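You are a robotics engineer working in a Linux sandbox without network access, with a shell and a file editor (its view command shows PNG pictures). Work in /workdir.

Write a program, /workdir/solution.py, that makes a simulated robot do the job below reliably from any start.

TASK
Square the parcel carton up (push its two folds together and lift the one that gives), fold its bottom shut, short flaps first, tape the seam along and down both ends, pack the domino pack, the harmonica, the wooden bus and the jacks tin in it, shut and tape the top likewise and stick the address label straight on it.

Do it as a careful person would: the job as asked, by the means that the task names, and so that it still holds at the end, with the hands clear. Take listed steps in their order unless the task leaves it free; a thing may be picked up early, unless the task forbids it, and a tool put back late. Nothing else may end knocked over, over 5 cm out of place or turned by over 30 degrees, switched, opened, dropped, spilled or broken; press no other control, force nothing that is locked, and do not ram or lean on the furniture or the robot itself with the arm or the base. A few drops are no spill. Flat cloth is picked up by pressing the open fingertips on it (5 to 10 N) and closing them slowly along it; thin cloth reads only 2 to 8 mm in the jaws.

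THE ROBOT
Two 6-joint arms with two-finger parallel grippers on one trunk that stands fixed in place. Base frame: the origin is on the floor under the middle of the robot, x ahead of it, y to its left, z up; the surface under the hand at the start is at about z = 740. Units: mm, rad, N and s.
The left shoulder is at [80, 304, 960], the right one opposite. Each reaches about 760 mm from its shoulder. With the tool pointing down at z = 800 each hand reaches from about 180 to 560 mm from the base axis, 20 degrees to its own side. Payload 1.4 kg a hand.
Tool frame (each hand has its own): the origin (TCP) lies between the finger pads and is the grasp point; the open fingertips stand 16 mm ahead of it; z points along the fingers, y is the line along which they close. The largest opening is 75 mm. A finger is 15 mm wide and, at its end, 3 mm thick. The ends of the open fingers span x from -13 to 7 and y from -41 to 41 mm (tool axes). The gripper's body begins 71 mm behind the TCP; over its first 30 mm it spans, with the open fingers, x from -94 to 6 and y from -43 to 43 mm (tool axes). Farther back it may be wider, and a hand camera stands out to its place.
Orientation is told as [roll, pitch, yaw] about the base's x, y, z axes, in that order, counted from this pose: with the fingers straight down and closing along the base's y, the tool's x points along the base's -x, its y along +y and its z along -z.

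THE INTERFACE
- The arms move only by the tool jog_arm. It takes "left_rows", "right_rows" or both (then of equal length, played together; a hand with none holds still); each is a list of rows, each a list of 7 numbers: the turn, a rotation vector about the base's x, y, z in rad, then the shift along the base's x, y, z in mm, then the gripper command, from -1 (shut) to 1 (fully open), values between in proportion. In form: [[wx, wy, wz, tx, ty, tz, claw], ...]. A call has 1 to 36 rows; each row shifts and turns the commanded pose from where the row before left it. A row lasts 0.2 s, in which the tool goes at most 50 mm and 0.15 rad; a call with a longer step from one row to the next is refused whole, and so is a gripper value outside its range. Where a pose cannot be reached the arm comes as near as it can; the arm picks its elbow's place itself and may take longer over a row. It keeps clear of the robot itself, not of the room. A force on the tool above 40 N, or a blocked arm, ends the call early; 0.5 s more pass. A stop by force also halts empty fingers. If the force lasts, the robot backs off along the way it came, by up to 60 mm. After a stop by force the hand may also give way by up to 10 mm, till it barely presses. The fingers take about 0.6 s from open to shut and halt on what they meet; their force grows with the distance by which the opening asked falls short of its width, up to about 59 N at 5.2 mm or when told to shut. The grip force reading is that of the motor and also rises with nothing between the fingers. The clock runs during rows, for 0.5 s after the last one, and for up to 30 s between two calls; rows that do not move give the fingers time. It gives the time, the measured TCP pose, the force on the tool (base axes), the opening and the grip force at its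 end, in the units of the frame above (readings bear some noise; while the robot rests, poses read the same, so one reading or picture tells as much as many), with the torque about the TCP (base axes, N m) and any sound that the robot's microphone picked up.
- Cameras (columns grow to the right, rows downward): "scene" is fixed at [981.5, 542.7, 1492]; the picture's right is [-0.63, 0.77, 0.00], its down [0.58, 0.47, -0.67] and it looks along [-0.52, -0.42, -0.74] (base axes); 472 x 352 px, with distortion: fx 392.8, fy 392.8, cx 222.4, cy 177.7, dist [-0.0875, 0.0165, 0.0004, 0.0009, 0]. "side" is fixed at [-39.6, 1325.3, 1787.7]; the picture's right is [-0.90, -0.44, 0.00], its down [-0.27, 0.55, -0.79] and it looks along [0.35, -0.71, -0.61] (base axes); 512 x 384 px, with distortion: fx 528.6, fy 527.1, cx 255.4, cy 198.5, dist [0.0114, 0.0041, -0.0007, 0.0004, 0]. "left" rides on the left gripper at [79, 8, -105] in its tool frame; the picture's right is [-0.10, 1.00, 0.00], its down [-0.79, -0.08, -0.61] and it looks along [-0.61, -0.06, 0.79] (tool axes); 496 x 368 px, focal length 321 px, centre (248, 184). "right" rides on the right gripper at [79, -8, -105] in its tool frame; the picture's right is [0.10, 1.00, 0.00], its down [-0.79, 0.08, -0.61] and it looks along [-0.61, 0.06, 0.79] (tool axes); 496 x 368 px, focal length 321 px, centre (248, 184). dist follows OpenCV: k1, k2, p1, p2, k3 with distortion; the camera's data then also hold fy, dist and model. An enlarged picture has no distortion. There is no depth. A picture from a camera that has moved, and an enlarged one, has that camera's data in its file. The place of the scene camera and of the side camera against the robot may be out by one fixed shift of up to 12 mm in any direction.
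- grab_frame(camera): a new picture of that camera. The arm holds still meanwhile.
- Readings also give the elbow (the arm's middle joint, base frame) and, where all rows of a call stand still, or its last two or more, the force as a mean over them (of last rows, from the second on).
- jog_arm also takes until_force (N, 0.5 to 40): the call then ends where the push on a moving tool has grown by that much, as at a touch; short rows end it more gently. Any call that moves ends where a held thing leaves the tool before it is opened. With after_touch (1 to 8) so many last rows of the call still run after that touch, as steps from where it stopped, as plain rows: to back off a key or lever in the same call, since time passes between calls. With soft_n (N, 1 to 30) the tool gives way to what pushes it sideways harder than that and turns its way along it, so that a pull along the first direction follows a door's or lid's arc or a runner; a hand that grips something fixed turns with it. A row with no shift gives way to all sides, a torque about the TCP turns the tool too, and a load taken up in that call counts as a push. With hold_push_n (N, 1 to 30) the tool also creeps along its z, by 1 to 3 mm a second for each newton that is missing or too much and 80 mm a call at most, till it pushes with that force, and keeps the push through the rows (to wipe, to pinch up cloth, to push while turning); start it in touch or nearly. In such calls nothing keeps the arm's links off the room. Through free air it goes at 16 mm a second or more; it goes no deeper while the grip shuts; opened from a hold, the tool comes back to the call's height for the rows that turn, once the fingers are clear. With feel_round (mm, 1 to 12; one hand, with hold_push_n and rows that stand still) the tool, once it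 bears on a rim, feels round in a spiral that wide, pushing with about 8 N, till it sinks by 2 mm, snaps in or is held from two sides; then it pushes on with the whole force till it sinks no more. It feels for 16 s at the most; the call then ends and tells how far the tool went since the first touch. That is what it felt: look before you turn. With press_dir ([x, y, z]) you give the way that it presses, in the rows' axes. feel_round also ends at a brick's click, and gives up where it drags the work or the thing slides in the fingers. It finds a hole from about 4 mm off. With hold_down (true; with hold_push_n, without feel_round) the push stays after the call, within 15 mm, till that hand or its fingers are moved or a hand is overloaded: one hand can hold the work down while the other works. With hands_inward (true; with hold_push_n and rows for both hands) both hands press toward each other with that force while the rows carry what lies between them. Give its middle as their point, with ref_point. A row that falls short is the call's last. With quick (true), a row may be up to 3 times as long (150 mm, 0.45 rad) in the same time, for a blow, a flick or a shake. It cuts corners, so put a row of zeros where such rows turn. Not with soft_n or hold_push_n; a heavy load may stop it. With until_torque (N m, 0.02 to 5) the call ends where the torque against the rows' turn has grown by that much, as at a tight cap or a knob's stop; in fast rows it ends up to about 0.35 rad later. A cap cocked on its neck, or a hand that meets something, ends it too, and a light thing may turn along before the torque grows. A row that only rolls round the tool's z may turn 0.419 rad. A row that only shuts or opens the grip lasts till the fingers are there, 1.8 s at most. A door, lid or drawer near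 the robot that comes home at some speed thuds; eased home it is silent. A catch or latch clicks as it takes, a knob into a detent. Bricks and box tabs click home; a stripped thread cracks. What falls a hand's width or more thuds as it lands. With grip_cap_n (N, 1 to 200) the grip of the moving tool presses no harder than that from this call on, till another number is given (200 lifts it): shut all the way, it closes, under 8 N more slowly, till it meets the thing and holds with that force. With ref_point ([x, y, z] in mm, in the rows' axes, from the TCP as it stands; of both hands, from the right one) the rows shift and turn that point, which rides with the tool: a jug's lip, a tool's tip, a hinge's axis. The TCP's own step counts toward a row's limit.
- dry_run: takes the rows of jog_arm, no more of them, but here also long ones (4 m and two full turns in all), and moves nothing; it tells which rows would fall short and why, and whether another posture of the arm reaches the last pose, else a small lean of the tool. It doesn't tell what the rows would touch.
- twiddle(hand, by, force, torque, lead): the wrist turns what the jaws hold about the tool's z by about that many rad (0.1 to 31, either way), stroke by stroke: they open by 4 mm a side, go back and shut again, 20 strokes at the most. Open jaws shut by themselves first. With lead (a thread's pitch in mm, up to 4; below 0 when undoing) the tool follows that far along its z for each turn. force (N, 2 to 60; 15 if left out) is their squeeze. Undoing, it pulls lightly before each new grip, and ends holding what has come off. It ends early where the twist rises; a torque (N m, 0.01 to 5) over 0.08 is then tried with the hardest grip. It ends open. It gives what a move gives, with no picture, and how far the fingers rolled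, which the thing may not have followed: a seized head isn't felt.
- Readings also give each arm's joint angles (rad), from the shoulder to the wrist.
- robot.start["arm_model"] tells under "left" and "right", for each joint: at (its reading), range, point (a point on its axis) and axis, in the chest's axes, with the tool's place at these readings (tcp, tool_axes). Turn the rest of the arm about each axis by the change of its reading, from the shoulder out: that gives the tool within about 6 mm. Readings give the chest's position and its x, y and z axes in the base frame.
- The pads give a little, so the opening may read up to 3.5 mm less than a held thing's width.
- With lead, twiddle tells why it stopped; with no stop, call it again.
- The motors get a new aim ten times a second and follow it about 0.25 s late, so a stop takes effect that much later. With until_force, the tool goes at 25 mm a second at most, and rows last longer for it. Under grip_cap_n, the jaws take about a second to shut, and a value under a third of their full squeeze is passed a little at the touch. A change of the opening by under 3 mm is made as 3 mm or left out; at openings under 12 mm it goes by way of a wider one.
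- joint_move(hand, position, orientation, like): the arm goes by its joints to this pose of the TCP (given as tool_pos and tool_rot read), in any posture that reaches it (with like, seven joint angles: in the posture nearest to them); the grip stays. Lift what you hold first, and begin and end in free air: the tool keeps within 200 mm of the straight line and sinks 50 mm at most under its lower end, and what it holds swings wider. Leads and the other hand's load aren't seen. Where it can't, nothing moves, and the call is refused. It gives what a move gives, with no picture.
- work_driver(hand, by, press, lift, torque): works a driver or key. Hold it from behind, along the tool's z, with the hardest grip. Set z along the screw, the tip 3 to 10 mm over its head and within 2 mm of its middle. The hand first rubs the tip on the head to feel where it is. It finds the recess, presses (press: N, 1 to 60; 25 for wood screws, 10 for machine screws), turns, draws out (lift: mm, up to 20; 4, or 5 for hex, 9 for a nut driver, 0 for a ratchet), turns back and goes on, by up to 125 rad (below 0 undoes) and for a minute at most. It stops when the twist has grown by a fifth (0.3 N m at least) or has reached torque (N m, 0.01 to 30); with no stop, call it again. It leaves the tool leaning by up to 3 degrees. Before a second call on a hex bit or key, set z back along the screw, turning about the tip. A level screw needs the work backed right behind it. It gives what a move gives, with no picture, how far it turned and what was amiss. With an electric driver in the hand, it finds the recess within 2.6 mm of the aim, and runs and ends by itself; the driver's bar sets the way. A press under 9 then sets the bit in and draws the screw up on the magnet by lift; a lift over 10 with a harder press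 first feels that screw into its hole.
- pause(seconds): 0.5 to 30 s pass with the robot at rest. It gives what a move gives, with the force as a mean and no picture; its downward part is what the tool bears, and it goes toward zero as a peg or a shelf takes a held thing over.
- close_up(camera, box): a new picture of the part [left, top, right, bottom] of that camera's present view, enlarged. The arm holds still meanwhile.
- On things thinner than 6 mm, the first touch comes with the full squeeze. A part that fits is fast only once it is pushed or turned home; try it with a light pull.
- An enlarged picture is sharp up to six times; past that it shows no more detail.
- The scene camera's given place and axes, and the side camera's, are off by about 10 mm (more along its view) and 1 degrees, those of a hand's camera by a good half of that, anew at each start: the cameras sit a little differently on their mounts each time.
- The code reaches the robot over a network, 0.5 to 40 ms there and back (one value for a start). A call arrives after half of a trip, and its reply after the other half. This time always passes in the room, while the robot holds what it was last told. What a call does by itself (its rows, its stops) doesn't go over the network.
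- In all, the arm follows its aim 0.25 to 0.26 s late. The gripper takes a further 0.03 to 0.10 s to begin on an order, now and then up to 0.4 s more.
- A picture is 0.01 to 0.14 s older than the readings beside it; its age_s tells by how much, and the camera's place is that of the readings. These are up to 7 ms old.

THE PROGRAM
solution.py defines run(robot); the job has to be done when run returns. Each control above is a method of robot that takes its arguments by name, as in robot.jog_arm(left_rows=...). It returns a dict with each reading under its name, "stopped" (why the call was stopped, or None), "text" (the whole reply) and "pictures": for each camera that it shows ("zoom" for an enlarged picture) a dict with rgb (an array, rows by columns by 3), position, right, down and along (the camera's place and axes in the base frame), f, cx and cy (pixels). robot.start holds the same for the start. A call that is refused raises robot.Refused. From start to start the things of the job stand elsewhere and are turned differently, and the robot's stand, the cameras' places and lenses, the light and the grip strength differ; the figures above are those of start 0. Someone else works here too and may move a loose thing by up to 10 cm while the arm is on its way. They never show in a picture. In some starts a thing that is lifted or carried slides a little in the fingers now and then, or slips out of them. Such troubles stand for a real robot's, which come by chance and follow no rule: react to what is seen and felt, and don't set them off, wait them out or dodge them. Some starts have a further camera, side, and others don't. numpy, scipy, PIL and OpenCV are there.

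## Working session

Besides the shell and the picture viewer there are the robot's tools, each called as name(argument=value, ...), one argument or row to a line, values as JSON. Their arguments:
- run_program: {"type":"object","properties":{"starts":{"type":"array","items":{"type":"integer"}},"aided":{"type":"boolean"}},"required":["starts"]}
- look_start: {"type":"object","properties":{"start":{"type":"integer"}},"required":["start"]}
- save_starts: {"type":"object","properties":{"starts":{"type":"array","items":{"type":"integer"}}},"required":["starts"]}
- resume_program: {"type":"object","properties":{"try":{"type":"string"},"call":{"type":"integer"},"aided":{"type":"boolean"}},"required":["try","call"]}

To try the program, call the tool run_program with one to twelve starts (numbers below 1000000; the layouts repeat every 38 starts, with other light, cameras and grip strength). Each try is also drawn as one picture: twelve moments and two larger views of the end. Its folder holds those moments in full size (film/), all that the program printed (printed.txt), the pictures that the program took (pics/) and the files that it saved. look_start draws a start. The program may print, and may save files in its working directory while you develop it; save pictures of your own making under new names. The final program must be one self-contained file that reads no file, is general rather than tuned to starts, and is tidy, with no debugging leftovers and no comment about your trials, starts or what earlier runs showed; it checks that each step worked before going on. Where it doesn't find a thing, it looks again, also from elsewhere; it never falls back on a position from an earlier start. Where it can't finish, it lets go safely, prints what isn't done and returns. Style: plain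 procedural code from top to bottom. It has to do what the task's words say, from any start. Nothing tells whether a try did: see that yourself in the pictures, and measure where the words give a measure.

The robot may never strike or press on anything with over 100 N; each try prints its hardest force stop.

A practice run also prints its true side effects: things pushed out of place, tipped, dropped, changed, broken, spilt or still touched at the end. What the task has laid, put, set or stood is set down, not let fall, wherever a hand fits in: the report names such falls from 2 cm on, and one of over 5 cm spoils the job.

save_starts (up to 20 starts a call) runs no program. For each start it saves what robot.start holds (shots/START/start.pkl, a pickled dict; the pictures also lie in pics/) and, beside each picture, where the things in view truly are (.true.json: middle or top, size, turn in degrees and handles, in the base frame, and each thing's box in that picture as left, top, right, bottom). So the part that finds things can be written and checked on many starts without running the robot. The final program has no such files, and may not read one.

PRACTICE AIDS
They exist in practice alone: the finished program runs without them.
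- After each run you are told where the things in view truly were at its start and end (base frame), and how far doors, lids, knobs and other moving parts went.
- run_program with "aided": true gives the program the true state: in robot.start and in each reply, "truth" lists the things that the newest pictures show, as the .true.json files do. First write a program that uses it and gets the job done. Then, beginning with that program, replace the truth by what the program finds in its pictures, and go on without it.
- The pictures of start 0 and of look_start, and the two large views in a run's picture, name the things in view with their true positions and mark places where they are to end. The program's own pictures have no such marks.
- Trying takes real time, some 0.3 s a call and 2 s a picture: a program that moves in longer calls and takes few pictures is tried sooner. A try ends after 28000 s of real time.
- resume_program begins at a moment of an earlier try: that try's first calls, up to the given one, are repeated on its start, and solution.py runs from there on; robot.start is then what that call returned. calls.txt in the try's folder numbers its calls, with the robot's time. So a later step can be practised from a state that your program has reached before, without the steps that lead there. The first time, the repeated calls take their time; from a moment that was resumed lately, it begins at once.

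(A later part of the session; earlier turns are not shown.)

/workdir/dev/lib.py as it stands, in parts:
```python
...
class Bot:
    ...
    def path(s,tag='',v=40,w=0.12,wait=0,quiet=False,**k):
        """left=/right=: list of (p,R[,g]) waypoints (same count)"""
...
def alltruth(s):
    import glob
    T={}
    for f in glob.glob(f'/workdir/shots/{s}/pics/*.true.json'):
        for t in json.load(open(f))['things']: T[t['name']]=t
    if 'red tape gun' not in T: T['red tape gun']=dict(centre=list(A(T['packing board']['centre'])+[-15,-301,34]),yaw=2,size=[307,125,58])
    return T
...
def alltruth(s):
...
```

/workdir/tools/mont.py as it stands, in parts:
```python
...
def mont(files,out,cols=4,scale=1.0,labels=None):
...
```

```bash
cd /workdir; cat dev/drv.py dev/t_find.py solution.py; cat dev/st1.py
```

```text
"""dev driver: loads the parts into one namespace G and records pictures with truth"""
import glob,pickle,cv2,numpy as np,time
np.set_printoptions(precision=1,suppress=True,linewidth=200)
def load(upto=9):
    G={}
    for f in sorted(glob.glob('/workdir/src/p[0-9]_*.py'))[:upto]: exec(compile(open(f).read(),f,'exec'),G)
    return G
def pack(k): return dict(k,rgb=cv2.imencode('.png',k['rgb'])[1])
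def unpack(k): return dict(k,rgb=cv2.imdecode(k['rgb'],1))
def survey(G,f,n=99):
    """views of a run-084 style recording"""
    V=pickle.load(open(f,'rb'));S=G['state'];H=G['HANDS'];T={};views=[]
    S.update(mount={},errors={h:np.zeros(15) for h in H},opening={h:75 for h in H},load={h:np.zeros((0,4)) for h in H})
    from lib import rpy_of
    for i in range(0,min(len(V),n),2):
        S['reading']={h+k:val for h,_,(p,R),_,_ in V[i:i+2] for k,val in(('_tool_pos',p),('_tool_rot',rpy_of(R)),('_grip_width',74.9))}
        for h,k,_,_,t in V[i:i+2]:
            views.append(G['make_view'](h,unpack(k)));T.update({a['name']:a for a in t or []})
    return (views[:18]+views[20:] if len(views)==22 else views),T

def calibrated(G,s):
    import os
    f=f'/workdir/dev/cache_{s}.pkl';V,T=survey(G,f'/workdir/runs/084_start{s}/survey.pkl')
    if not os.path.exists(f):
        V,B,F,r=G['calibrate'](V);pickle.dump((G['state']['errors'],B,F),open(f,'wb'))
    E,B,F=pickle.load(open(f,'rb'));G['state']['errors']=E
    V=[G['place_camera'](v,E[v['hand']]) for v in V]
    return [dict(v,free=G['unhidden'](v)) for v in V],T,B,F
def gauge(G,T,B):
    """true (centre,yaw deg) -> my frame"""
    b=T['packing board'];d=B[2]-np.radians(b['yaw']+90);d=np.clip(d,-.004,.004);Q=G['rot'](G['Z']*d);o=np.array(b['centre'],float)
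    return lambda t:(np.r_[B[:2],o[2]]+Q@(np.array(t['centre'])-o),np.radians(t['yaw'])+d)
S84=(0,1,7,9,14,15,19,24,33,35,36,37)
import sys;sys.path.insert(0,'/workdir/dev');sys.path.insert(0,'/workdir/tools')
from drv import *;from mont import mont
G=load(4);globals().update(G)
for s in([int(a) for a in sys.argv[1:]] or S84):
    V,T,B,F=calibrated(G,s);g=gauge(G,T,B);state.update(colour={},board=B,solids={});learn_colours(V,flat_solid(*F),board_solid(*B));o=f'{s} ';t=time.time()
    def rep(n,r,per=np.pi,dy=0):
        f,q=r
        if n not in T: return f'{n[:3]} ? {q:.2f} | '
        c,y=g(T[n]);return f"{n[:3]} {f[0]-c[0]:.1f} {f[1]-c[1]:.1f} {np.degrees(wrap(f[2]-y-dy,per)):.1f} q{q:.2f}{'T' if T[n]['tilt']>1 else ''} | "
    L=[v for v in V if v['hand']=='left'];R=[v for v in V if v['hand']=='right']
    r=see_gun(R);state['solids']['gun']=lying_gun(*r[0]);o+=rep('red tape gun',r,2*np.pi)
    r=see_label(L);f=r[0];state['solids']['label']=label_solid(*f);state['solids']['feeder']=feeder_solid(*(f[:2]+33*heading(f[2])[:2]),f[2]);o+=rep('address label',r,np.pi,np.pi/2)
    for n in ITEMS: o+=rep(n,see_item(n,V),1e-6 if 'tin' in n else np.pi)
    print(o,'%.0fs'%(time.time()-t),flush=True)
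import sys;sys.path.insert(0,'/workdir/dev')
from drv import *
globals().update(load(1))
SURVEY=[[0.42,0.14,1.93,0.72,1.45,-1.83],[-0.29,0.37,1.57,1.34,1.2,-1.6],[0.67,-0.15,2.16,0.6,1.63,-0.78],[0.7,0.15,2.03,1.06,2.45,-0.62],[-0.35,0.1,1.6,1.35,1.57,0.0],
[0.49,0.33,1.66,1.3,2.05,0.78],[-0.1,0.0,2.37,0.72,0.46,1.35],[-0.77,-0.07,2.53,0.88,0.35,1.65],[0.48,-0.94,2.29,1.18,1.55,1.72],[0.1,-0.1,1.6,1.4,1.57,0.3]]
def run(robot):
    state.update(robot=robot,reading=robot.start,aim={},opening={h:75 for h in HANDS},errors={h:np.zeros(15) for h in HANDS},load={h:np.zeros((0,4)) for h in HANDS},heard='',
      solids={'table':[(vec(500,0,800),np.eye(3),vec(400,800,70)),(vec(700,0,900),np.eye(3),vec(110,500,200))]})
    resync(*HANDS);V=[(h,pack(robot.start['pictures'][h]),read_pose(h),state['aim'][h],robot.start.get('truth')) for h in HANDS];t=time.time()
    for q in SURVEY:
        travel_joints({h:vec(*q) for h in HANDS})
        for h in HANDS:
            r=command('grab_frame',camera=h);V.append((h,pack(r['pictures'][h]),read_pose(h),state['aim'][h],r.get('truth')))
    pickle.dump(V,open('survey.pkl','wb'));print(state['reading']['time_s'],time.time()-t)
from lib import *
FT=A(0,-37.5,16)
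def square(b,top=124):
    c=A(b.truth['parcel carton']['centre']);x=c[0];yA=c[1]+110;yB=c[1]-110;yC=yB-150;xe=x-45.5-76
    RL=rv(Y*-0.65)@rv(Z*-np.pi/2)@R0
    RR=rv(X*0.7)@Rrpy([0,-0.45,0])
    af=lambda t,R:(A(t)-R@FT,R)
    ft=lambda:b.pose('right')[0]+b.pose('right')[1]@FT
    tl=A(xe-12,yA-120,749);t2=A(xe+35,yC-8,749)
    b.path(left=[at_tip(tl+130*Z,RL)+(-1,),at_tip(tl+20*Z,RL)],right=[af(t2+150*Z,RR)+(1,),af(t2+20*Z,RR)],quiet=True)
    pl=touch(b,'left',[0,0,-40],quiet=True);pr=touch(b,'right',[0,0,-40],quiet=True)
    b.path(left=[(pl+[0,0,6],RL),(pl+[20,0,6],RL)],v=8,quiet=True)
    b.by('left',[0,0,-5],v=3,quiet=True);pl=b.pose('left')[0]
    b.go('left',*push_pose('left',pl,RL,[3,0,-15]),quiet=True)
    b.go('right',pr+[0,22,1.5],RR,v=5,quiet=True)
    t0=ft();r0=147;W=[]
    for th in list(range(10,top,10))+[top]:
        a=np.radians(th);r=r0-min(th,40)*.3-5*np.clip((th-70)/20,0,1)
        F=A(0,np.cos(a),-np.sin(a))*1.5*(th<85)+A(0,np.sin(a),np.cos(a))*1
        R=rv(X*(.7+0.3*min(1,th/20)))@Rrpy([0,-0.45+0.6*np.clip((th-80)/20,0,1),0])
        W.append(push_pose('right',*af(t0+[0,r0-r*np.cos(a),r*np.sin(a)],R),F,FT))
    b.path(right=W,v=12,quiet=True);b.call('pause',seconds=8);print('max',ang(b))
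    b.path(right=W[-2:5:-1],v=12,quiet=True)
    b.by('right',[0,-50,10],v=15,quiet=True)
    t=tip(b,'left')
    b.path(left=[at_tip(t+[-5,0,15],RL),at_tip(t+[-45,0,50],RL),at_tip(t+[-45,0,220],RL)],quiet=True)
def flipR(h,p,lean=.8,roll=.8):
    s=1 if h=='left' else -1
    return rv(Y*p)@rv(X*-s*lean)@rv(Z*s*roll)@R0
S={'left':1,'right':-1}
EDGE=A(6,0,16)
def both(c,az,p,d,F=0,lean=.93,dv=0*Z):
    """both hands' poses, flat sides on walls d from c; az turns the pair about z"""
    W={};Q=rv(Z*az)
    for h,s in S.items():
        R=Q@flipR(h,p,lean,np.pi/2);u=Q@Y
        W[h]=push_pose(h,c+s*(u*d-dv)-R@EDGE,R,-s*u*F,EDGE)
    return W
def seq(b,L,g=None,**k): return b.path(**{h:[w[h]+(() if g is None else (g,)) for w in L] for h in S},**k)
def edge(b,h): p,R=b.pose(h);return p+R@EDGE
L0=np.c_[Y,Z,X]
def corners(th,closed=0):
    e=A(-np.cos(th),np.sin(th),0)
    return A([s*78.5*e+t*111.75*X+k*Z for s in(-1,1) for t in(-1,1) for k in((-121.5,121.5) if not closed else (-49,121.5))])
def flip_pose(xy,phi,al,th,gam,sg,depth=22,off=0,lead=0,lift=0):
    """tool pose on the back bottom flap; returns pose, carton centre and axes"""
    Rc=rv(Z*al)@rv(Y*phi)@L0
    g=76.75*A(-np.cos(th),np.sin(th),0)+A(off,0,-121.5+depth)
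    z=749+lift-(corners(th)@Rc.T)[:,2].min()+(Rc@g)[2]
    p=A(xy[0],xy[1],z);Rl=rv(Z*al)@rv(Y*(phi+lead))@L0
    return (p,Rl@frame(A(np.sin(gam),0,np.cos(gam)),y=sg*Y)),p-Rc@g,Rc
def fl_pose(xy,phi,al,th,tilt,gam=.7,free=56,lift=0,g0=None,pts=None):
    """crease at xy, carton tilted by phi, flap held at the slope tilt; TCP free mm from the crease"""
    Rc=rv(Z*al)@rv(Y*phi)@L0;Rl=rv(Z*al)@rv(Y*tilt)@L0
    g=76.75*A(-np.cos(th),np.sin(th),0)+A(0,0,-45.5)
    z=749+lift-(corners(th)@Rc.T)[:,2].min()+(Rc@g)[2]
    k=A(xy[0],xy[1],z)
    return k-Rl[:,2]*free-Rl[:,0]*10,Rl@frame(A(np.sin(gam),0,np.cos(gam)),y=-Y)
def panels(c,R,th,ang={},end='bottom'):
    """obstacle boxes of the carton; ang: fold angles (deg) of the flaps at `end`"""
    u,v,w=R.T;e=-u*np.cos(th)+v*np.sin(th);n=u*np.sin(th)+v*np.cos(th);O={};H={}
    for nm,p,o,d,L in(('front',c-76.75*e,-v,45.5,220),('back',c+76.75*e,v,45.5,220),('left',c+111.75*u,n,41,150),('right',c-111.75*u,-n,41,150)):
        t=np.cross(w,o);O['w'+nm[0]]=(p,np.c_[o,t,w],A(1.75,L/2,d))
        for s,tag in((-1,'bottom'),(1,'top')):
            a=np.radians(ang.get(nm,0) if tag==end else 0);f=s*w*np.cos(a)-o*np.sin(a);m=o*np.cos(a)+s*w*np.sin(a)
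            O[tag[0]+nm[0]]=(p+s*w*d+f*38,np.c_[m,t,f],A(1.75,L/2-3,38))
            if tag==end: H[nm]=(p+s*w*d,o,s*w)
    return O,H
def arc(H,a,r=52,gap=4,along=0):
    k,o,up=H;a=np.radians(a)
    return k+(up*np.cos(a)-o*np.sin(a))*r+(o*np.cos(a)+up*np.sin(a))*gap+np.cross(up,o)*along
def toolR(az,tilt,roll=0):
    """fingers tilted from the vertical toward azimuth az; roll about them"""
    return rv(Z*az)@Rrpy([0,-tilt,0])@rv(Z*roll)
def reach(h,t,az,tilt,roll=0,m=.12):
    while tilt<1.5 and ik(h,*at_tip(t,toolR(az,tilt,roll)))[1]<m: tilt+=.04
    return at_tip(t,toolR(az,tilt,roll))
def flip1(b,to=(420,0)):
    c,R,th=cfit(b);u,v,w=R.T;al=np.arctan2(w[1],w[0])
    k=cpoints(c,R,th)['back bottom flap']
    p1,R1=fl_pose(k,0,al,th,.6,free=52)
    p0=p1.copy();p0[2]=k[2]+6;p0=p0-w*6
    b.path(right=[(p0-w*45-u*40+Z*60,R1,.5),(p0-w*35-u*20,R1),(p0,R1)],quiet=True)
    b.path(right=[(p0+Z*5,R1,0),(p0+Z*15,R1,-.5),(p0+Z*35,R1,-1),(p0+Z*60,R1),(p0+Z*90-w*10,R1)],wait=1,quiet=True);cfit(b)
    b.path(right=roll_path(to,-.25,th,.7,0),v=25,w=.1,wait=1);cfit(b)
    b.grip('right',.2,quiet=True);p,R=b.cmd['right'];b.go('right',*ease('right',p-R[:,2]*55,R),quiet=True);cfit(b)
FE=A(-5,0,16)
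def fold_pose(h,H,a,r=52,gap=0,along=0,p=.3):
    k,o,up=H;s=S[h];az=np.arctan2(s*o[1],s*o[0])-np.pi/2
    R=rv((o*np.cos(np.radians(a))+up*np.sin(np.radians(a)))*-s*p*max(0,1-a/60))@rv(Z*az)@flipR(h,0,np.interp(a,[0,45,90],[1.0,.85,.68]),-np.pi/2)
    return arc(H,a,r,gap+1.75,along)-R@FE,R
def fold_short(b,top=115):
    c,R,th=cfit(b);O,H=panels(c,R,np.pi/2);H={h:max((H['left'],H['right']),key=lambda k:S[h]*k[1][1]) for h in S}
    P=lambda a,**k:{h:fold_pose(h,H[h],a,**k) for h in S}
    E=lambda W:{h:ease(h,*W[h]) for h in W}
    seq(b,[E(P(0,gap=45,r=90)),P(0,gap=25)],g=.3,quiet=True)
    for a in(15,40,65,90,top):
        seq(b,[P(a-12),P(a)],v=10,quiet=a not in(40,top));cfit(b)
    b.call('pause',seconds=6)
    seq(b,[P(a) for a in(100,80,60,40)],v=12,quiet=True)
    seq(b,[E(P(0,gap=20,r=95))],quiet=True);cfit(b)
def ease(h,p,R,m=.1,at=TIP):
    """the same fingertip place, with the fingers pitched outward as far as the reach needs"""
    t=p+R@at;d=unit((t-BASE[h])*[1,1,0]);n=np.cross(d,Z)
    for a in np.arange(0,1.2,.03):
        Ra=rv(n*a)@R
        if ik(h,t-Ra@at,Ra)[1]>=m: return t-Ra@at,Ra
    return p,R
def roll_path(c,al,th,gam,off):
    """hand poses that stand the carton up about its near edge, ending with its middle at c"""
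    d=A(np.cos(al),np.sin(al));n=A(-d[1],d[0]);E=A(c)-77*d-n*(77*np.cos(th)+off)
    return [fl_pose(E+d*(155*np.sin(ph)-167*np.cos(ph)),ph,al,th,min(ph+.15,1.57),gam,free=60,lift=l) for ph,l in((.75,15),(.95,12),(1.15,2),(1.3,-1),(1.45,-3),(1.57,-5))]
def ends(c,azu,th,z,p=-.45,inn=0):
    """both hands on the short flaps of a standing tube"""
    u=A(np.cos(azu),np.sin(azu),0);R=rv(Z*(azu+th-np.pi))@Rrpy([0,p,0])
    return {h:(A(c[0],c[1],z)+s*u*(111.75-inn),R) for h,s in S.items()}
def true_up(b,to=(420,0),back=92):
    c,R,th=cfit(b);az=np.arctan2(R[1,0],R[0,0]);E=lambda W:{h:ease(h,*W[h]) for h in W};r=np.radians
    seq(b,[E(ends(c,az,th,1025,-.55)),ends(c,az,th,972,-.55)],g=.2,quiet=True)
    seq(b,[ends(c,az,th,972,-.55)],g=-1,wait=5,quiet=True)
    seq(b,[ends(to,r(78-(t-90)*.3),r(t),974,-.55) for t in np.linspace(90,132,4)],v=15,w=.08,quiet=True);b.call('pause',seconds=8);cfit(b)
    seq(b,[ends(to,r(90-(t-90)*.55),r(t),973,-.55) for t in np.linspace(130,back,4)],v=15,w=.08,quiet=True);cfit(b)
    seq(b,[ends(to,r(90),r(back),973,-.55)],g=.2,wait=5,quiet=True)
    seq(b,[E(ends(to,r(90),r(back),1025,-.55))],quiet=True)
def on_back(c,az,z,gam=.7):
    """right hand on the long flap that is at the back when the long way has azimuth az=pi/2"""
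    u=A(np.cos(az),np.sin(az),0);v=np.cross(u,Z)
    return A(c[0],c[1],z)+76.75*v,frame(u*np.sin(gam)-Z*np.cos(gam),y=-v)
def turn(b,to=(420,-65),az1=.12):
    c,R,th=cfit(b);az=np.arctan2(R[1,0],R[0,0]);z=c[2]+45.5+60
    p,Rt=on_back(c,az,z)
    b.path(left=[([300,330,1000],R0),(None,None)],right=[ease('right',p-Rt[:,2]*60+Z*15,Rt)+(.1,),(p,Rt)],quiet=True);b.grip('right',-1,wait=4,quiet=True)
    b.path(right=[on_back(c[:2]*(1-f)+A(to)*f,az*(1-f)+az1*f,z+1) for f in np.linspace(0,1,6)],v=20,w=.1,quiet=True)
    b.grip('right',.1,quiet=True);p,Rt=b.cmd['right'];b.go('right',p-Rt[:,2]*60-Rt[:,1]*0,quiet=True)
def fold_long(b):
    c,R,th=cfit(b);O,H=panels(c,R,np.pi/2);H={h:max((H['front'],H['back']),key=lambda k:S[h]*k[1][1]) for h in S}
    P=lambda a,c=None,**k:{h:fold_pose(h,H[h],a if h=='left' or c is None else c,r=k.get('r',50),gap=k.get('gap',0)) for h in S}
    E=lambda W:{h:ease(h,*W[h]) for h in W}
    seq(b,[E(P(0,gap=45,r=90)),P(0,gap=25)],g=.3,quiet=True)
    seq(b,[P(a) for a in(0,15,30,45,55)],v=10);cfit(b)
    seq(b,[P(45,a) for a in(70,85,100)],v=10);b.call('pause',seconds=5);cfit(b)
    seq(b,[P(45,70),P(45),P(70,40),P(85,40),P(100,40)],v=10);b.call('pause',seconds=5);cfit(b)
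    seq(b,[P(70,40),P(40),E(P(0,gap=20,r=95))],v=15,quiet=True);cfit(b)
def hold(b,c,t,top,a=72,F=14,w=1):
    """left fingers on both long flaps, a mm from the middle along t"""
    R=toolR(np.arctan2(-t[1],-t[0])-.6,.75);P=A(c[0],c[1],top)+t*a
    b.path(left=[(P+Z*75-R@EDGE,R,w),(P-R@EDGE,R)],v=15,quiet=True)
    b.go('left',*push_pose('left',P-R@EDGE,R,[0,0,-F],EDGE),v=5,wait=2)
BETA=.5;GG=A(-48,-21,-4)
def take_gun(b):
    c,Rg=gunT(b);R=grasp_R(Rg,BETA,0);p=c+Rg@GG
    b.path(right=[(p+[0,0,170],R,.4),(p+[0,0,70],R),(p,R)],quiet=True);b.grip('right',-1,wait=5,quiet=True)
    b.by('right',[0,0,60],v=15)
def gun_at(P,t,psi):
    Rg=gun_R(t,psi);return A(P)+Rg@(GG-ROLLER),grasp_R(Rg,BETA,0)
def roller(b):
    p,R=b.pose('right');return p+R@Rrpy([0,-BETA,0]).T@(ROLLER-GG)
def jpath(h,a,c,n=8):
    qa,qc=ik(h,*a)[0],ik(h,*c)[0]
    return [fk(h,qa+(qc-qa)*i/n)[:2] for i in range(1,n+1)]
def tip_fold(h,H,a,r=50,gap=0,along=0):
    k,o,up=H;s=S[h];az=np.arctan2(s*o[1],s*o[0])-np.pi/2
    R=rv(Z*az)@rv(Y*-.3)@rv(X*-s*np.interp(a,[0,45,90],[.95,.8,.65]))@R0
    return at_tip(arc(H,a,r,gap+4,along),R)
def fold_long(b):
    c,R,th=cfit(b);O,H=panels(c,R,np.pi/2);H={h:max((H['front'],H['back']),key=lambda k:S[h]*k[1][1]) for h in S}
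    P=lambda a,c=None,**k:{h:tip_fold(h,H[h],a if h=='left' or c is None else c,**k) for h in S}
    E=lambda W:{h:ease(h,*W[h]) for h in W}
    seq(b,[E(P(0,gap=45,r=90)),P(0,gap=25)],g=-1,quiet=True)
    seq(b,[P(a) for a in(0,15,30,45,55)],v=10);cfit(b)
    seq(b,[P(45,a) for a in(70,85,102)],v=10);b.call('pause',seconds=5);cfit(b)
    seq(b,[P(45,70),P(45),P(70,40),P(85,40),P(102,40)],v=10);b.call('pause',seconds=5);cfit(b)
    seq(b,[P(70,40),P(40),E(P(0,gap=20,r=95))],v=15,quiet=True);cfit(b)
def deep_pose(h,H,a,r=52):
    k,o,up=H;s=S[h];az=np.arctan2(s*o[1],s*o[0])-np.pi/2
    R=rv(Z*az)@flipR(h,-.15,np.interp(a,[60,90,120,150],[.75,.6,.45,.25]),-np.pi/2)
    return arc(H,a,r,1.75)-R@A(np.interp(a,[60,100],[-5,6]),0,16),R
def dp(h,H,a,r=55):
    k,o,up=H;s=S[h];az=np.arctan2(s*o[1],s*o[0])-np.pi/2
    R=rv(Z*az)@rv(Y*-.35)@rv(X*-s*np.interp(a,[60,90,120,150],[.5,.4,.25,.08]))@R0
    return at_tip(arc(H,a,r,1.75+np.interp(a,[60,150],[2,3])),R)
def side_pose(h,H,a,r=58,gap=0,along=0,lean=None,p=0,roll=-np.pi/2):
    k,o,up=H;s=S[h];az=np.arctan2(s*o[1],s*o[0])-np.pi/2
    R=rv(Z*az)@rv(Z*s*p)@flipR(h,0,lean or np.interp(a,[0,45,90],[1.25,.95,.68]),roll)
    return arc(H,a,r,gap+1.75,along)-R@FE,R
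def nrm(H,a):
    k,o,up=H;a=np.radians(a);return -(o*np.cos(a)+up*np.sin(a))
def polar(H,p):
    k,o,up=H;d=p-k;return np.degrees(np.arctan2(-d@o,d@up)),np.hypot(d@o,d@up)
def resync(b,hs=('left','right')):
    for h in hs: b.sync(h)
def line_pose(h,H,a,r=56,gap=0,along=0,p=.24,lean=None):
    k,o,up=H;s=S[h];az=np.arctan2(s*o[1],s*o[0])-np.pi/2
    l=lean or np.interp(a,[0,20,45,90],[1.35,1.2,.85,.45])
    R=rv(Z*az)@rv(X*-s*l)@rv(Y*-p)@R0
    return at_tip(arc(H,a,r,gap+2.5,along),R)
def short_pose(h,H,a,r=52,gap=0,p=.3):
    k,o,up=H;s=S[h];az=np.arctan2(s*o[1],s*o[0])-np.pi/2
    R=rv(nrm(H,a)*s*p*max(0,1-a/60))@rv(Z*az)@flipR(h,0,np.interp(a,[0,45,90,120,150],[1.05,.9,.72,.6,.42]),-np.pi/2)
    e=A(np.interp(a,[55,85],[-5,6]),0,16)
    return arc(H,a,r,gap+1.75)-R@e,R,e
def sides(b,names):
    c,R,th=cfit(b);O,H=panels(c,R,np.pi/2);return c,R,{h:max([H[n] for n in names],key=lambda k:S[h]*k[1][1]) for h in S}
def fold_short(b,top=148,dbg=False):
    resync(b);c,R,H=sides(b,('left','right'))
    def P(a,F=0,**k):
        W={}
        for h in S:
            p,R,e=short_pose(h,H[h],a,**k);W[h]=push_pose(h,p,R,nrm(H[h],a)*F,e)
        return W
    E=lambda W:{h:ease(h,*W[h]) for h in W}
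    seq(b,[E(P(0,gap=45,r=90)),P(0,gap=25)],g=.3,quiet=True)
    for L in((5,15,30),(45,60),(75,90,105),(120,135),(top,)):
        seq(b,[P(a,min(a/4,5)) for a in L],v=10,quiet=not dbg)
        if dbg: print([A(polar(H[h],b.pose(h)[0]+b.pose(h)[1]@short_pose(h,H[h],L[-1])[2])) for h in S]);cfit(b,('scene',))
    b.call('pause',seconds=6);cfit(b)
    seq(b,[P(a) for a in(135,120,100,80,60)],v=12,quiet=True)
    seq(b,[E(P(10,gap=20,r=95))],quiet=True);cfit(b)
def fold_long(b,dbg=False):
    resync(b);c,R,H=sides(b,('front','back'))
    t=R[:,0]*np.sign(R[0,0])
    def P(a,F=0,d=0,**k):
        W={}
        for h in S:
            p,R=line_pose(h,H[h],a,lean=np.interp(a,[0,20,45,90],[1.35,1.2,.9,.6]),**k);W[h]=push_pose(h,p-S[h]*t*d,R,nrm(H[h],a)*F)
        return W
    seq(b,[{h:line_pose(h,H[h],0,gap=30,r=110,lean=.9) for h in S},P(0,gap=15)],g=-1,quiet=True)
    for L in(((5,4,0),(15,7,0),(30,9,0)),((45,9,0),),((60,9,15),),((75,9,35),),((90,9,45),)):
        seq(b,[P(*a,r=np.interp(a[0],[30,90],[56,48])) for a in L],v=10,quiet=not dbg)
        if dbg: print([A(polar(H[h],tip(b,h))) for h in S]);cfit(b,('scene',))
    b.call('pause',seconds=6);cfit(b)
    seq(b,[P(70,0,45,r=48),P(45,0,45,r=48),P(20,0,45,r=70,gap=20)],v=15,quiet=True);cfit(b)
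def fold_long(b,dbg=False):
    resync(b)
    for h,g in(('right','left'),('left','right')):
        c,R,H=sides(b,('front','back'))
        brace=lambda gap,r=-9:line_pose(g,H[g],0,r=r,gap=gap,lean=1.25)
        def P(a,gap=0,r=None):
            return line_pose(h,H[h],a,r=r or np.interp(a,[10,50],[46,52]),gap=gap,lean=np.interp(a,[0,20,45,90],[1.35,1.25,.9,.55]))
        if h=='right': seq(b,[{h:line_pose(h,H[h],0,gap=30,r=110,lean=.9) for h in S}],g=-1,quiet=True)
        seq(b,[{h:P(0,20),g:brace(25)},{h:P(0,3),g:brace(-3)}],g=-1,v=15,quiet=True)
        for L in((10,),(20,),(35,),(50,),(70,),(85,97)):
            b.path(**{h:[P(a,-3) for a in L]},v=10,quiet=not dbg)
            if dbg: print(A(polar(H[h],tip(b,h))));cfit(b,('scene',))
        b.call('pause',seconds=6);cfit(b)
        seq(b,[{h:P(70),g:brace(10)},{h:P(45),g:brace(25)},{h:P(10,20,60),g:brace(30,40)}],v=15,quiet=True)
    cfit(b)
def take_gun(b,s0=30):
    T=alltruth(s0)['red tape gun'];c,Rg=A(T['centre']),rv(Z*np.radians(T['yaw']));R=grasp_R(Rg,BETA,0);p=c+Rg@GG
    resync(b,['right'])
    b.path(right=[(p+[0,0,170],R,.4),(p+[0,0,70],R),(p,R)],quiet=True);b.grip('right',-1,wait=5,quiet=True)
    b.by('right',[0,0,60],v=15)
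def gunT(b,cams=('scene','side','right')):
    for cam in cams:
        b.pic(cam);T={t['name']:t for t in b.last['truth']}
        if 'red tape gun' in T:
            T=T['red tape gun'];print('  GUN',T['centre'],T['yaw'],T['tilt'],T['handles']);return
def tapeT(b):
    for t in b.last.get('truth') or []:
        if 'tape' in t['name'] and 'gun' not in t['name']: print('  TAPE',t)
def gun_pred(b):
    p,R=b.pose('right');Rg=R@Rrpy([0,-BETA,0]).T;return p-Rg@GG,Rg
class Gun:
    """roller servo: keeps an offset between wanted and commanded hand pose"""
    def __init__(s,b,t): s.b=b;s.t=t;s.dp=np.zeros(3);s.dr=np.zeros(3);s.n=np.cross(Z,t)
    def pose(s,P,psi):
        p,R=gun_at(P,s.t,psi);return p+s.dp,rv(s.dr)@R
    def learn(s):
        pc,Rc=s.b.cmd['right'];pm,Rm=s.b.pose('right');s.dp=pc-pm;s.dr=logr(Rc@Rm.T)
    def go(s,L,**k):
        W=[]
        for P,psi,F in L:
            p,R=s.pose(P,psi)
            W.append(push_pose('right',p,R,A(F),Rrpy([0,-BETA,0]).T@(ROLLER-GG)) if np.any(F) else (p,R))
        return s.b.path(right=W,**k)
def where(b,c,t,top):
    d=roller(b)-A(c[0],c[1],top);Rg=gun_pred(b)[1]
    print('  ROLLER along %.1f side %.1f up %.1f psi %.2f roll %.2f yaw %.2f'%(d@t,d@np.cross(Z,t),d[2],np.arctan2(-Rg[:,0]@t,-Rg[2,0]),Rg[2,2],Rg[:,2]@t),'F',A(b.s['right_force']))
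HANDLE=A(-93.5,-17.3,0)
def gun_true(b,cams=('right','scene','side')):
    from scipy.optimize import least_squares
    for cam in cams:
        b.pic(cam);T={t['name']:t for t in b.last['truth']}
        if 'red tape gun' in T: break
    T=T['red tape gun'];c=A(T['centre']);R1=gun_pred(b)[1]
    def f(w):
        R=rv(w)@R1;yaw=np.radians(T['yaw'])
        return np.r_[c+R@HANDLE-A(T['handles'][0]),(np.degrees(np.arccos(R[2,2]))-T['tilt'])*1.5,(R[1,0]*np.cos(yaw)-R[0,0]*np.sin(yaw))*100,w*3]
    w=least_squares(f,np.zeros(3)).x;return c,rv(w)@R1
class Gun:
    """roller servo: keeps an offset between wanted and commanded hand pose"""
    def __init__(s,b,c,t,top):
        s.b=b;s.t=t;s.dp=np.zeros(3);s.dr=np.zeros(3);s.n=np.cross(Z,t);s.o=A(c[0],c[1],top);s.Q=Rrpy([0,-BETA,0]).T;s.r=s.Q@(ROLLER-GG)
    def calib(s):
        c,Rg=gun_true(s.b);p,R=s.b.pose('right');Q=R.T@Rg;r=R.T@(c+Rg@ROLLER-p);print('  calib',r-s.r,np.degrees(logr(Q@s.Q.T)));s.Q,s.r=Q,r
    def at(s,a,z,side=0): return s.o+s.t*a+Z*z+s.n*side
    def pose(s,P,psi):
        R=gun_R(s.t,psi)@s.Q.T;return P-R@s.r+s.dp,rv(s.dr)@R
    def learn(s):
        pc,Rc=s.b.cmd['right'];pm,Rm=s.b.pose('right');s.dp=pc-pm;s.dr=logr(Rc@Rm.T)
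    def W(s,L):
        W=[]
        for a,z,psi,fa,fz in L:
            p,R=s.pose(s.at(a,z),psi)
            W.append(push_pose('right',p,R,s.t*fa+Z*fz,s.r) if fa or fz else (p,R))
        return W
    def go(s,L,**k):
        r=s.b.path(right=s.W(L),quiet=True,**k);s.where();return r
    def where(s,true=False):
        p,R=s.b.pose('right');d=p+R@s.r-s.o;Rg=R@s.Q;t=s.t
        if true: c,Rg=gun_true(s.b);d=c+Rg@ROLLER-s.o
        print('  [%d] %s along %.1f side %.1f up %.1f psi %.2f roll %.2f yaw %.2f'%(s.b.n,'TRUE  ' if true else 'ROLLER',d@t,d@s.n,d[2],np.arctan2(-Rg[:,0]@t,-Rg[2,0]),Rg[2,2],Rg[:,2]@t),'F',A(s.b.s['right_force']))
def sq_pose(h,P,t,gap=0,F=0,lean=.78,p=.24):
    """shut tip on a long wall; P on the carton's mid-plane, t toward the robot"""
    s=S[h];n=np.cross(t,Z)*1.0
    n=n*np.sign(n[1]);az=np.arctan2(n[1],n[0])-np.pi/2
    R=rv(Z*az)@rv(X*-s*lean)@rv(Y*-p)@R0
    return push_pose(h,*at_tip(P+s*n*(78.5+2+gap),R),-s*n*F)
def tumble(b,to=(410,-60),ga=30,gz=-60,F=5,dbg=True):
    resync(b);c,R,th=cfit(b);t=-R[:,0]*np.sign(R[0,0])
    P0=c+t*ga+Z*gz;W=lambda P,**k:{h:sq_pose(h,P,t,**k) for h in S}
    A0=W(P0+Z*110,gap=40)
    b.path(**{h:[w+(-1,) for w in jpath(h,b.pose(h),A0[h])] for h in S},quiet=True)
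    seq(b,[W(P0,gap=25),W(P0,gap=3)],v=25,quiet=True)
    seq(b,[W(P0,F=F)],v=4,wait=2);print([tip(b,h)-c for h in S])
    d=A(113.5+ga,47.3-gz);L=np.hypot(*d);E=A(to[0],to[1],749)+t*113.5
    for dz in(40,80,100,L+15-(P0[2]-749)):
        seq(b,[W(P0+Z*dz,F=F)],v=12,quiet=True);cfit(b,('scene',))
    arc_=lambda a,dl=0:E+(L+dl)*(Z*np.cos(a)-t*np.sin(a))
    seq(b,[W(arc_(.15,15),F=F)],v=12);cfit(b,('scene',));b.zoom('scene',E+Z*100,200,'a')
    for a in(.2,.45,.7,np.arctan2(*d)):
        seq(b,[W(arc_(a,-2),F=F)],v=12,quiet=True);cfit(b,('scene',))
    P=arc_(np.arctan2(*d),-2)
    seq(b,[W(P)],v=5,quiet=True);seq(b,[W(P,gap=25),W(P+Z*110,gap=40)],quiet=True);cfit(b)
ITEM={'domino pack':(46,28),'harmonica':(28,20),'wooden bus':(36,30),'jacks tin':(52,28)}
def jgo(b,h,p,R,g=None,**k):
    W=jpath(h,b.cmd[h],(p,R));return b.path(**{h:[w+(() if g is None else (g,)) for w in W]},**k)
def pack(b,h,name,v,lean,floor=756,s0=30):
    resync(b,[h]);T=alltruth(s0)[name];P=A(T['centre']);w,ht=ITEM[name]
    yaw=np.radians(T['yaw']) if name!='jacks tin' else 0
    R=max([rv(Z*(yaw+k*np.pi))@R0 for k in(0,1)],key=lambda R:ik(h,P,R)[1]-.1*abs(ik(h,P,R)[0][5]))
    up=ht-14 if ht>22 else 7;off=8*(name!='jacks tin')
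    t=A(P[0],P[1],749+up)-R[:,0]*off;g=min(1,(w+24)/37.5-1)
    jgo(b,h,*ease(h,*at_tip(t+Z*170,R)),g,quiet=True)
    b.path(**{h:[at_tip(t+Z*40,R),at_tip(t,R)]},v=25,quiet=True);correct(b,{h:at_tip(t,R)},quiet=True)
    b.grip(h,-1,wait=7,grip_cap_n=15)
    b.path(**{h:[at_tip(t+Z*40,R),ease(h,*at_tip(A(t[0],t[1],960),R))]},quiet=True);resync(b,[h])
    c,Rc,th=cfit(b,('scene',));az=np.arctan(Rc[1,0]/Rc[0,0]);Q=rv(Z*az)
    Rp=Q@rv(X*lean)@R0;s=np.sign(lean)
    edge=A(off,-s*w/2,16+up)
    E=A(c[0],c[1],floor+2)+Q@A(0,v,0);p=E-Rp@edge;tp=p+Rp@TIP
    hi=A(c[0],c[1],950)+Q@A(8,0,0);R1=Q@R0
    jgo(b,h,*ease(h,*at_tip(hi,R1)),quiet=True)
    mid=at_tip(A(c[0],c[1],880)+Q@A(8,0,0),R1)
    b.path(**{h:[mid]},v=25,quiet=True);correct(b,{h:mid},quiet=True);d=b.cmd[h][0]-mid[0]
    b.path(**{h:[(p-Rp[:,2]*45+d,Rp),(p+d,Rp)]},v=12,wait=1)
    b.grip(h,(w+7)/37.5-1,wait=3,quiet=True)
    b.path(**{h:[(p-Rp[:,2]*45+d,Rp),mid,ease(h,*at_tip(hi,R1))]},v=25,quiet=True)
    cfit(b,(h,'scene'));b.pic(h,name[:3]);print('   ',name,[(t['centre'],t['yaw'],t['tilt']) for t in b.last['truth'] if t['name']==name])
def park(b,h): jgo(b,h,A(300,330*S[h],1000),Rrpy([0,-.2,0]),quiet=True)
def sides(b,names):
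    c,R,th=cfit(b);O,H=panels(c,R,np.pi/2,end='top' if R[2,2]>0 else 'bottom');return c,R,{h:max([H[n] for n in names],key=lambda k:S[h]*k[1][1]) for h in S}
def turn(b,to=(420,-65),az1=.12):
    resync(b);c,R,th=cfit(b);az=(np.arctan2(R[1,0],R[0,0])+.8)%np.pi-.8;z=c[2]+45.5+60
    p,Rt=on_back(c,az,z);park(b,'left')
    jgo(b,'right',*ease('right',p-Rt[:,2]*60+Z*15,Rt),.1,quiet=True);b.go('right',p,Rt,quiet=True);b.grip('right',-1,wait=4,grip_cap_n=200)
    b.path(right=[on_back(c[:2]*(1-f)+A(to)*f,az*(1-f)+az1*f,z+1) for f in np.linspace(0,1,6)],v=20,w=.1)
    b.grip('right',.1,quiet=True);p,Rt=b.cmd['right'];b.go('right',p-Rt[:,2]*60-Rt[:,1]*0,quiet=True);cfit(b)
def heard(r): return [l[7:] for l in r['text'].split('\n') if 'heard' in l]
def tape(b,s0=30):
    resync(b);c,R,th=cfit(b);t=-R[:,0]*np.sign(R[0,0]);top=c[2]+47.3;az=np.arctan2(-t[1],-t[0])
    G=Gun(b,c,t,top)
    def L(a,side,d,F,z=0):
        R=toolR(az-d,.75);return push_pose('left',G.at(a,z,side)-R@EDGE,R,[0,0,-F],EDGE)
    b.by('left',[0,0,G.o[2]+100-tip(b,'left')[2]],quiet=True)
    jgo(b,'left',*L(72,0,.6,0,90),1,quiet=True);cfit(b,('scene',));b.path(left=[L(72,0,.6,0)],v=15,quiet=True);b.path(left=[L(72,0,.6,16)],v=5,wait=2);cfit(b)
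    T=alltruth(s0)['red tape gun'];cg,Rg=A(T['centre']),rv(Z*np.radians(T['yaw']));R=grasp_R(Rg,BETA,0);p=cg+Rg@GG
    jgo(b,'right',p+Z*150,R,.4,quiet=True);b.path(right=[(p+Z*60,R),(p,R)],quiet=True);b.grip('right',-1,wait=5,quiet=True);b.by('right',[0,0,80],v=20,quiet=True);home=(p,R)
    jgo(b,'right',*G.pose(G.at(-150,70),.6),quiet=True)
    for z,ps in((25,.45),(-42,.25),(-42,.25)):
        G.calib();G.learn();G.go([(-140,z,ps,0,0)])
    G.where(1);G.learn()
    print(heard(G.go([(-125,-42,.25,6,0)],v=4,wait=3)))
    print(heard(G.go([(-125,-20,.3,6,0),(-125,0,.38,6,0),(-121,8,.5,4,-4),(-112,11.5,.6,0,-7),(-75,11.5,.65,0,-7)],v=5)));cfit(b)
    b.path(left=[L(72,0,.6,0,5),L(72,0,.6,0,22)],v=10,quiet=True)
    b.path(left=[L(60,-50,.9,0,25)+(-1,),L(30,-56,1.2,0,25),L(-20,-56,1.4,0,25),L(-20,-56,1.4,0,0)],v=20,quiet=True)
    b.path(left=[L(-20,-56,1.4,16)],v=5,wait=1,quiet=True)
    for W in([(-30,11.5,.65,0,-7),(50,11.5,.7,0,-7),(100,11.5,.9,0,-5)],[(112,11.5,.9,1,-3),(124,5,.92,1,0),(125,-12,.92,-2,-1),(125,-30,.92,-4,-1),(125,-44,.92,-4,-1)],[(125,-44,.62,-4,-1)],[(125,-44,.7,0,0),(150,-35,.8,0,0),(140,50,.8,0,0)]):
        print(heard(G.go(W,v=7,w=.06,wait=1)))
    p,R=b.pose('left');b.path(left=[(p+Z*10,R),(p+Z*50,R)],quiet=True);cfit(b)
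    resync(b);park(b,'left');p,R=home
    b.path(right=jpath('right',(b.cmd['right'][0]+Z*40,b.cmd['right'][1]),(p+Z*150,R))+[(p+Z*25,R)],v=40,quiet=True)
    b.by('right',[0,0,-30],v=5,until_force=6,quiet=True)
    b.grip('right',.4,quiet=True);b.by('right',[0,0,150],quiet=True);gunT(b)
```

```bash
cd /workdir; grep -n "^def \|^class " dev/lib.py; sed -n '/^def cfit/,/^def [a-z]/p' dev/lib.py | head -60; sed -n '/^def cpoints/,/^def [a-z]/p' dev/lib.py | head -30; sed -n '/^def alltruth/,/^def [a-z]/p' dev/lib.py | head; cat tools/mont.py tools/z.py tools/film.py; cat dev/t_cal.py
```

```text
7:def unit(v): v=np.asarray(v,float); return v/np.linalg.norm(v)
8:def rv(w): return Rot.from_rotvec(w).as_matrix()
9:def logr(R): return Rot.from_matrix(R).as_rotvec()
10:def Rrpy(rpy): return Rot.from_euler('xyz',rpy).as_matrix()@R0
11:def rpy_of(R): return Rot.from_matrix(R@R0.T).as_euler('xyz')
12:def frame(z,x=None,y=None):
22:def ik(h,p,R):
40:def fk(h,q):
48:def cam_in_tool(h):
51:class Bot:
139:def look_pose(h,target,dist,az,el,uv=(248,110),roll=0):
146:def start(robot,s0=None):
151:def tr(b,cams=('scene',),tag=''):
161:def touch(b,h,d,f=5,**k):
164:def correct(b,des,k=1.0,**kw):
171:def hand_cloud(h,w=0):
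188:def arm_cloud(h,p,R):
193:def boxdist(P,c,R,half):
199:def obstacles(T):
208:def clear(h,p,R,O,w=0):
211:def alltruth(s):
220:def jac(h,q):
225:def dump(b): pickle.dump(b.log,open('log.pkl','wb'))
227:def push_pose(h,p,R,F,at=TIP):
231:def tip(b,h): p,R=b.pose(h);return p+R@TIP
232:def at_tip(t,R): return A(t)-R@TIP,R
233:def ang(b):
238:def resume(robot,run,call,s0):
246:def fl(b,*n):
250:def hand_cloud(h,w=0):
268:def carton(c,R,up=(0,0,0,0),down=(0,0,0,0)):
279:def worst(h,p,R,O,w=0,n=3):
281:def arms_gap(pl,Rl,pr,Rr,wl=0,wr=0):
287:def project(k,P):
293:def ortho(k,o,ex,ey,w,h,s=2,grid=20):
304:def gun_R(t,psi):
306:def gun_tool(P,Rg,beta,gx=-55):
309:def gun_boxes(P,Rg):
312:def gunT(b,cam='scene'):
315:def grasp_R(Rg,beta,flip): return Rg@Rrpy([0,-beta,0])@rv(Z*np.pi*flip)
316:def turn_path(R1,R2,h,p,n=6):
321:def cpoints(c,R,th):
328:def cfit(b,cams=('scene','side'),guess=None,quiet=False):
351:def alltruth(s):
def cfit(b,cams=('scene','side'),guess=None,quiet=False):
    from scipy.optimize import least_squares
    T={}
    for cam in cams:
        if cam in b.fixed or cam in BASE:
            b.pic(cam);T.update({t['name']:t for t in b.last['truth']})
    if not cams: T={t['name']:t for t in b.s['truth']}
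    obs={};now={}
    for n,t in T.items():
        if n=='parcel carton': obs['front wall']=A(t['centre'])
        elif n.startswith('parcel carton ') and 'now' in t:
            n=n[14:];obs[n]=A(t['pivot'] if 'flap' in n else t['centre']);now[n]=t['now']
    th=None
    for k in('left wall','right wall','back wall'):
        if k in now: th=np.radians(now[k] if k!='back wall' else 180-now[k])
    M=cpoints(np.zeros(3),np.eye(3),th if th else np.pi/2);ks=list(obs)
    a=A([M[k] for k in ks]);o=A([obs[k] for k in ks])
    R=Rot.align_vectors(o-o.mean(0),a-a.mean(0))[0].as_matrix();c=o.mean(0)-R@a.mean(0)
    err=np.abs(a@R.T+c-o).max()
    if not quiet: print('  CARTON',c,'u',(R[:,0]*100).round(),'w',(R[:,2]*100).round(),'th',None if th is None else round(np.degrees(th),1),'e%.0f'%err,' '.join(''.join(w[0] for w in k.replace('back','K').split())[:2]+'=%.0f'%v for k,v in sorted(now.items()) if 'flap' in k))
    b.now=now
    return c,R,th
_at=alltruth
def alltruth(s):
def cpoints(c,R,th):
    u,v,w=R.T;e=-u*np.cos(th)+v*np.sin(th)
    W={'front':(c-76.75*e,45.5),'back':(c+76.75*e,45.5),'left':(c+111.75*u,41),'right':(c-111.75*u,41)}
    P={}
    for n,(p,d) in W.items():
        P[n+' wall']=p;P[n+' top flap']=p+d*w;P[n+' bottom flap']=p-d*w
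    return P
def cfit(b,cams=('scene','side'),guess=None,quiet=False):
def alltruth(s):
    import glob
    T={}
    for f in glob.glob(f'/workdir/shots/{s}/pics/*.true.json'):
        for t in json.load(open(f))['things']: T[t['name']]=t
    if 'red tape gun' not in T: T['red tape gun']=dict(centre=list(A(T['packing board']['centre'])+[-15,-301,34]),yaw=2,size=[307,125,58])
    return T
TIP=A(0,0,16)

def jac(h,q):
import sys,cv2,numpy as np
def mont(files,out,cols=4,scale=1.0,labels=None):
    ims=[]
    for i,f in enumerate(files):
        im=cv2.imread(f) if isinstance(f,str) else f.copy()
        if im is None: im=np.zeros((100,100,3),np.uint8)
        if scale!=1: im=cv2.resize(im,None,fx=scale,fy=scale,interpolation=cv2.INTER_AREA if scale<1 else cv2.INTER_CUBIC)
        lab=labels[i] if labels else (f[-28:] if isinstance(f,str) else '')
        cv2.putText(im,lab,(3,12),0,0.4,(0,0,0),3);cv2.putText(im,lab,(3,12),0,0.4,(0,255,255),1)
        ims.append(im)
    h=max(i.shape[0] for i in ims);w=max(i.shape[1] for i in ims)
    rows=(len(ims)+cols-1)//cols
    M=np.zeros((rows*h,cols*w,3),np.uint8)
    for k,im in enumerate(ims):
        M[k//cols*h:k//cols*h+im.shape[0],k%cols*w:k%cols*w+im.shape[1]]=im
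    cv2.imwrite(out,M)
if __name__=='__main__':
    mont(sys.argv[4:],sys.argv[1],int(sys.argv[2]),float(sys.argv[3]))
import sys,glob,cv2;sys.path.insert(0,'/workdir/tools')
from mont import mont
R=sorted(glob.glob('/workdir/runs/*'),key=lambda s:int(s.split('/')[-1].split('_')[0]))[-1]
fs=sorted(glob.glob(R+'/'+sys.argv[1]+'.png'));g=float(sys.argv[4]) if len(sys.argv)>4 else 1
mont([(255*(cv2.imread(f)/255.)**g).astype('u1') for f in fs],'/workdir/v/a.png',int(sys.argv[2]),float(sys.argv[3]),[f.split('/')[-1] for f in fs])
import sys,glob,cv2;sys.path.insert(0,'/workdir/tools')
from mont import mont
R=sorted(glob.glob('/workdir/runs/*'),key=lambda s:int(s.split('/')[-1].split('_')[0]))[-1]
if len(sys.argv)>4: R=glob.glob('/workdir/runs/'+sys.argv[4]+'_*')[0]
fs=sorted(glob.glob(R+'/film/*.png'))
if len(sys.argv)>1 and sys.argv[1]!='all': fs=[fs[int(i)] for i in sys.argv[1].split(',')]
cols=int(sys.argv[2]) if len(sys.argv)>2 else 3
ims=[cv2.imread(f) for f in fs];sc=float(sys.argv[3]) if len(sys.argv)>3 else 1000/cols/ims[0].shape[1]
mont(ims,'/workdir/v/a.png',cols,sc,[f.split('/')[-1] for f in fs])
import sys;sys.path.insert(0,'/workdir/dev');sys.path.insert(0,'/workdir/tools')
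from drv import *;from mont import mont
G=load(3);globals().update(G);out={}
for f in sorted(glob.glob('/workdir/runs/084_*/survey.pkl')):
    s=int(f.split('start')[1].split('/')[0])
    if len(sys.argv)>1 and str(s) not in sys.argv[1:]: continue
    V,T=survey(G,f);t=time.time();V,B,F,r=calibrate(V);t=time.time()-t
    b=T['packing board'];c=T['parcel carton'];yaw=np.radians(c['yaw']+90);cc=vec(*c['centre'])-rot(Z*yaw)@Y*75
    E=state['errors'];d=B[:2]-b['centre'][:2]
    print(s,'%.0fs n%d e%.2f %.2f'%(t,len(r),np.median(r),np.percentile(r,90)),'board',d,'%.1f'%(np.degrees(B[2])-b['yaw']-90),'carton',F[:2]-cc[:2]-d,'%.1f'%np.degrees(F[2]-yaw),*[str(np.r_[np.degrees(E[h][:6]),E[h][6:12],np.degrees(E[h][12:])].round(1).tolist()).replace(',','') for h in HANDS])
    out[s]=(dict(E),B,F,T)
if len(out)>5: pickle.dump(out,open('/workdir/dev/cal84.pkl','wb'))
```

```bash
cd /workdir; python - <<'E'
import sys;sys.path.insert(0,'dev')
from lib import *
T=alltruth(0)
for k,v in T.items(): print(k,{a:b for a,b in v.items() if a not in('box','name')})
E
ls runs | tail -15; ls runs/083_start*/; tail -5 runs/083_start*/calls.txt
```

```text
parcel carton {'centre': [517.0, 148.0, 751.0], 'size': [220.0, 91.0, 4.0], 'yaw': -89.0, 'tilt': 0, 'foot_top_z': [749.0, 752.0]}
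domino pack {'centre': [355.0, 418.0, 763.0], 'size': [90.0, 46.0, 28.0], 'yaw': 24.0, 'tilt': 0, 'foot_top_z': [749.0, 777.0]}
parcel carton inside {'top': [477.0, 148.0, 827.0], 'size': [208.0, 138.0], 'yaw': -89.0}
harmonica {'centre': [328.0, 251.0, 757.0], 'size': [102.0, 28.0, 20.0], 'yaw': 107.0, 'tilt': 17, 'foot_top_z': [739.0, 775.0]}
wooden bus {'centre': [631.0, -331.0, 764.0], 'size': [80.0, 36.0, 30.0], 'yaw': 180.0, 'tilt': 0, 'foot_top_z': [749.0, 779.0]}
jacks tin {'centre': [474.0, 353.0, 763.0], 'size': [52.0, 52.0, 28.0], 'yaw': -79.0, 'tilt': 0, 'foot_top_z': [749.0, 777.0]}
address label {'centre': [582.0, 384.0, 824.0], 'size': [76.0, 100.0, 0.0], 'yaw': -89.0, 'tilt': 0, 'foot_top_z': [823.0, 825.0]}
parcel carton back bottom flap {'centre': [435.0, -3.0, 760.0], 'handles': [[406.0, -39.0, 760.0]], 'moves': 'turns', 'axis': [0.01, -1.0, 0.0], 'pivot': [473.0, -2.0, 760.0], 'now': 0.0, 'shut_open': [90.0, 0.0]}
parcel carton right bottom flap {'centre': [439.0, -38.0, 753.0], 'handles': [[409.0, -14.0, 753.0]], 'moves': 'turns', 'axis': [-0.01, 1.0, -0.03], 'pivot': [478.0, -37.0, 753.0], 'now': -0.0, 'shut_open': [90.0, 0.0]}
parcel carton left bottom flap {'centre': [437.0, 182.0, 757.0], 'handles': [[407.0, 158.0, 758.0]], 'moves': 'turns', 'axis': [0.01, -1.0, 0.03], 'pivot': [475.0, 183.0, 757.0], 'now': 0.0, 'shut_open': [90.0, 0.0]}
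parcel carton front bottom flap {'centre': [433.0, 147.0, 751.0], 'handles': [[403.0, 182.0, 751.0]], 'moves': 'turns', 'axis': [-0.01, 1.0, 0.0], 'pivot': [471.0, 148.0, 751.0], 'now': 0.0, 'shut_open': [90.0, 0.0]}
parcel carton back wall {'centre': [519.0, -2.0, 760.0], 'moves': 'turns', 'axis': [-1.0, -0.01, 0.0], 'pivot': [520.0, -112.0, 758.0], 'now': 178.0, 'shut_open': [90.0, 0.0]}
parcel carton left wall {'centre': [517.0, 183.0, 757.0], 'moves': 'turns', 'axis': [-1.0, -0.01, 0.0], 'pivot': [518.0, 108.0, 758.0], 'now': 2.0, 'shut_open': [90.0, 0.0]}
label feeder {'centre': [615.0, 384.0, 786.0], 'size': [120.0, 118.0, 75.0], 'yaw': -89.0, 'tilt': 0, 'foot_top_z': [749.0, 824.0]}
packing board {'centre': [518.0, 73.0, 744.0], 'size': [920.0, 360.0, 9.0], 'yaw': -89.0, 'tilt': 0, 'foot_top_z': [740.0, 749.0]}
red tape gun {'centre': [505.0, -228.0, 778.0], 'size': [307.0, 125.0, 58.0], 'yaw': 3.0, 'tilt': 0, 'foot_top_z': [749.0, 807.0], 'handles': [[413.0, -250.0, 778.0]]}
081_start4
082_start30
083_start30
084_start0
084_start1
084_start14
084_start15
084_start19
084_start24
084_start33
084_start35
084_start36
084_start37
084_start7
084_start9
calls.txt
film
film.png
log.pkl
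off.txt
pics
printed.txt
solution.py
z0.pkl
z0.png
z1.pkl
z1.png
z2.pkl
z2.png
z3.pkl
z3.png
z4.pkl
z4.png
z5.pkl
z5.png
443 579.9 s close_up
444 581.6 s jog_arm
445 581.6 s grab_frame
446 581.6 s grab_frame
447 581.6 s close_up
```

```bash
cd /workdir; ls shots/0/pics; python - <<'E'
import sys;sys.path.insert(0,'tools')
from mont import mont
import glob
fs=[glob.glob(f'shots/{s}/pics/*scene.png')[0] for s in (0,3,9,14,24,36)]
mont(fs,'v/a.png',3,0.7,[str(s) for s in (0,3,9,14,24,36)])
E
```

```text
000_left.json
000_left.png
000_left.true.json
000_right.json
000_right.png
000_right.true.json
000_scene.json
000_scene.png
000_scene.true.json
000_side.json
000_side.png
000_side.true.json
```

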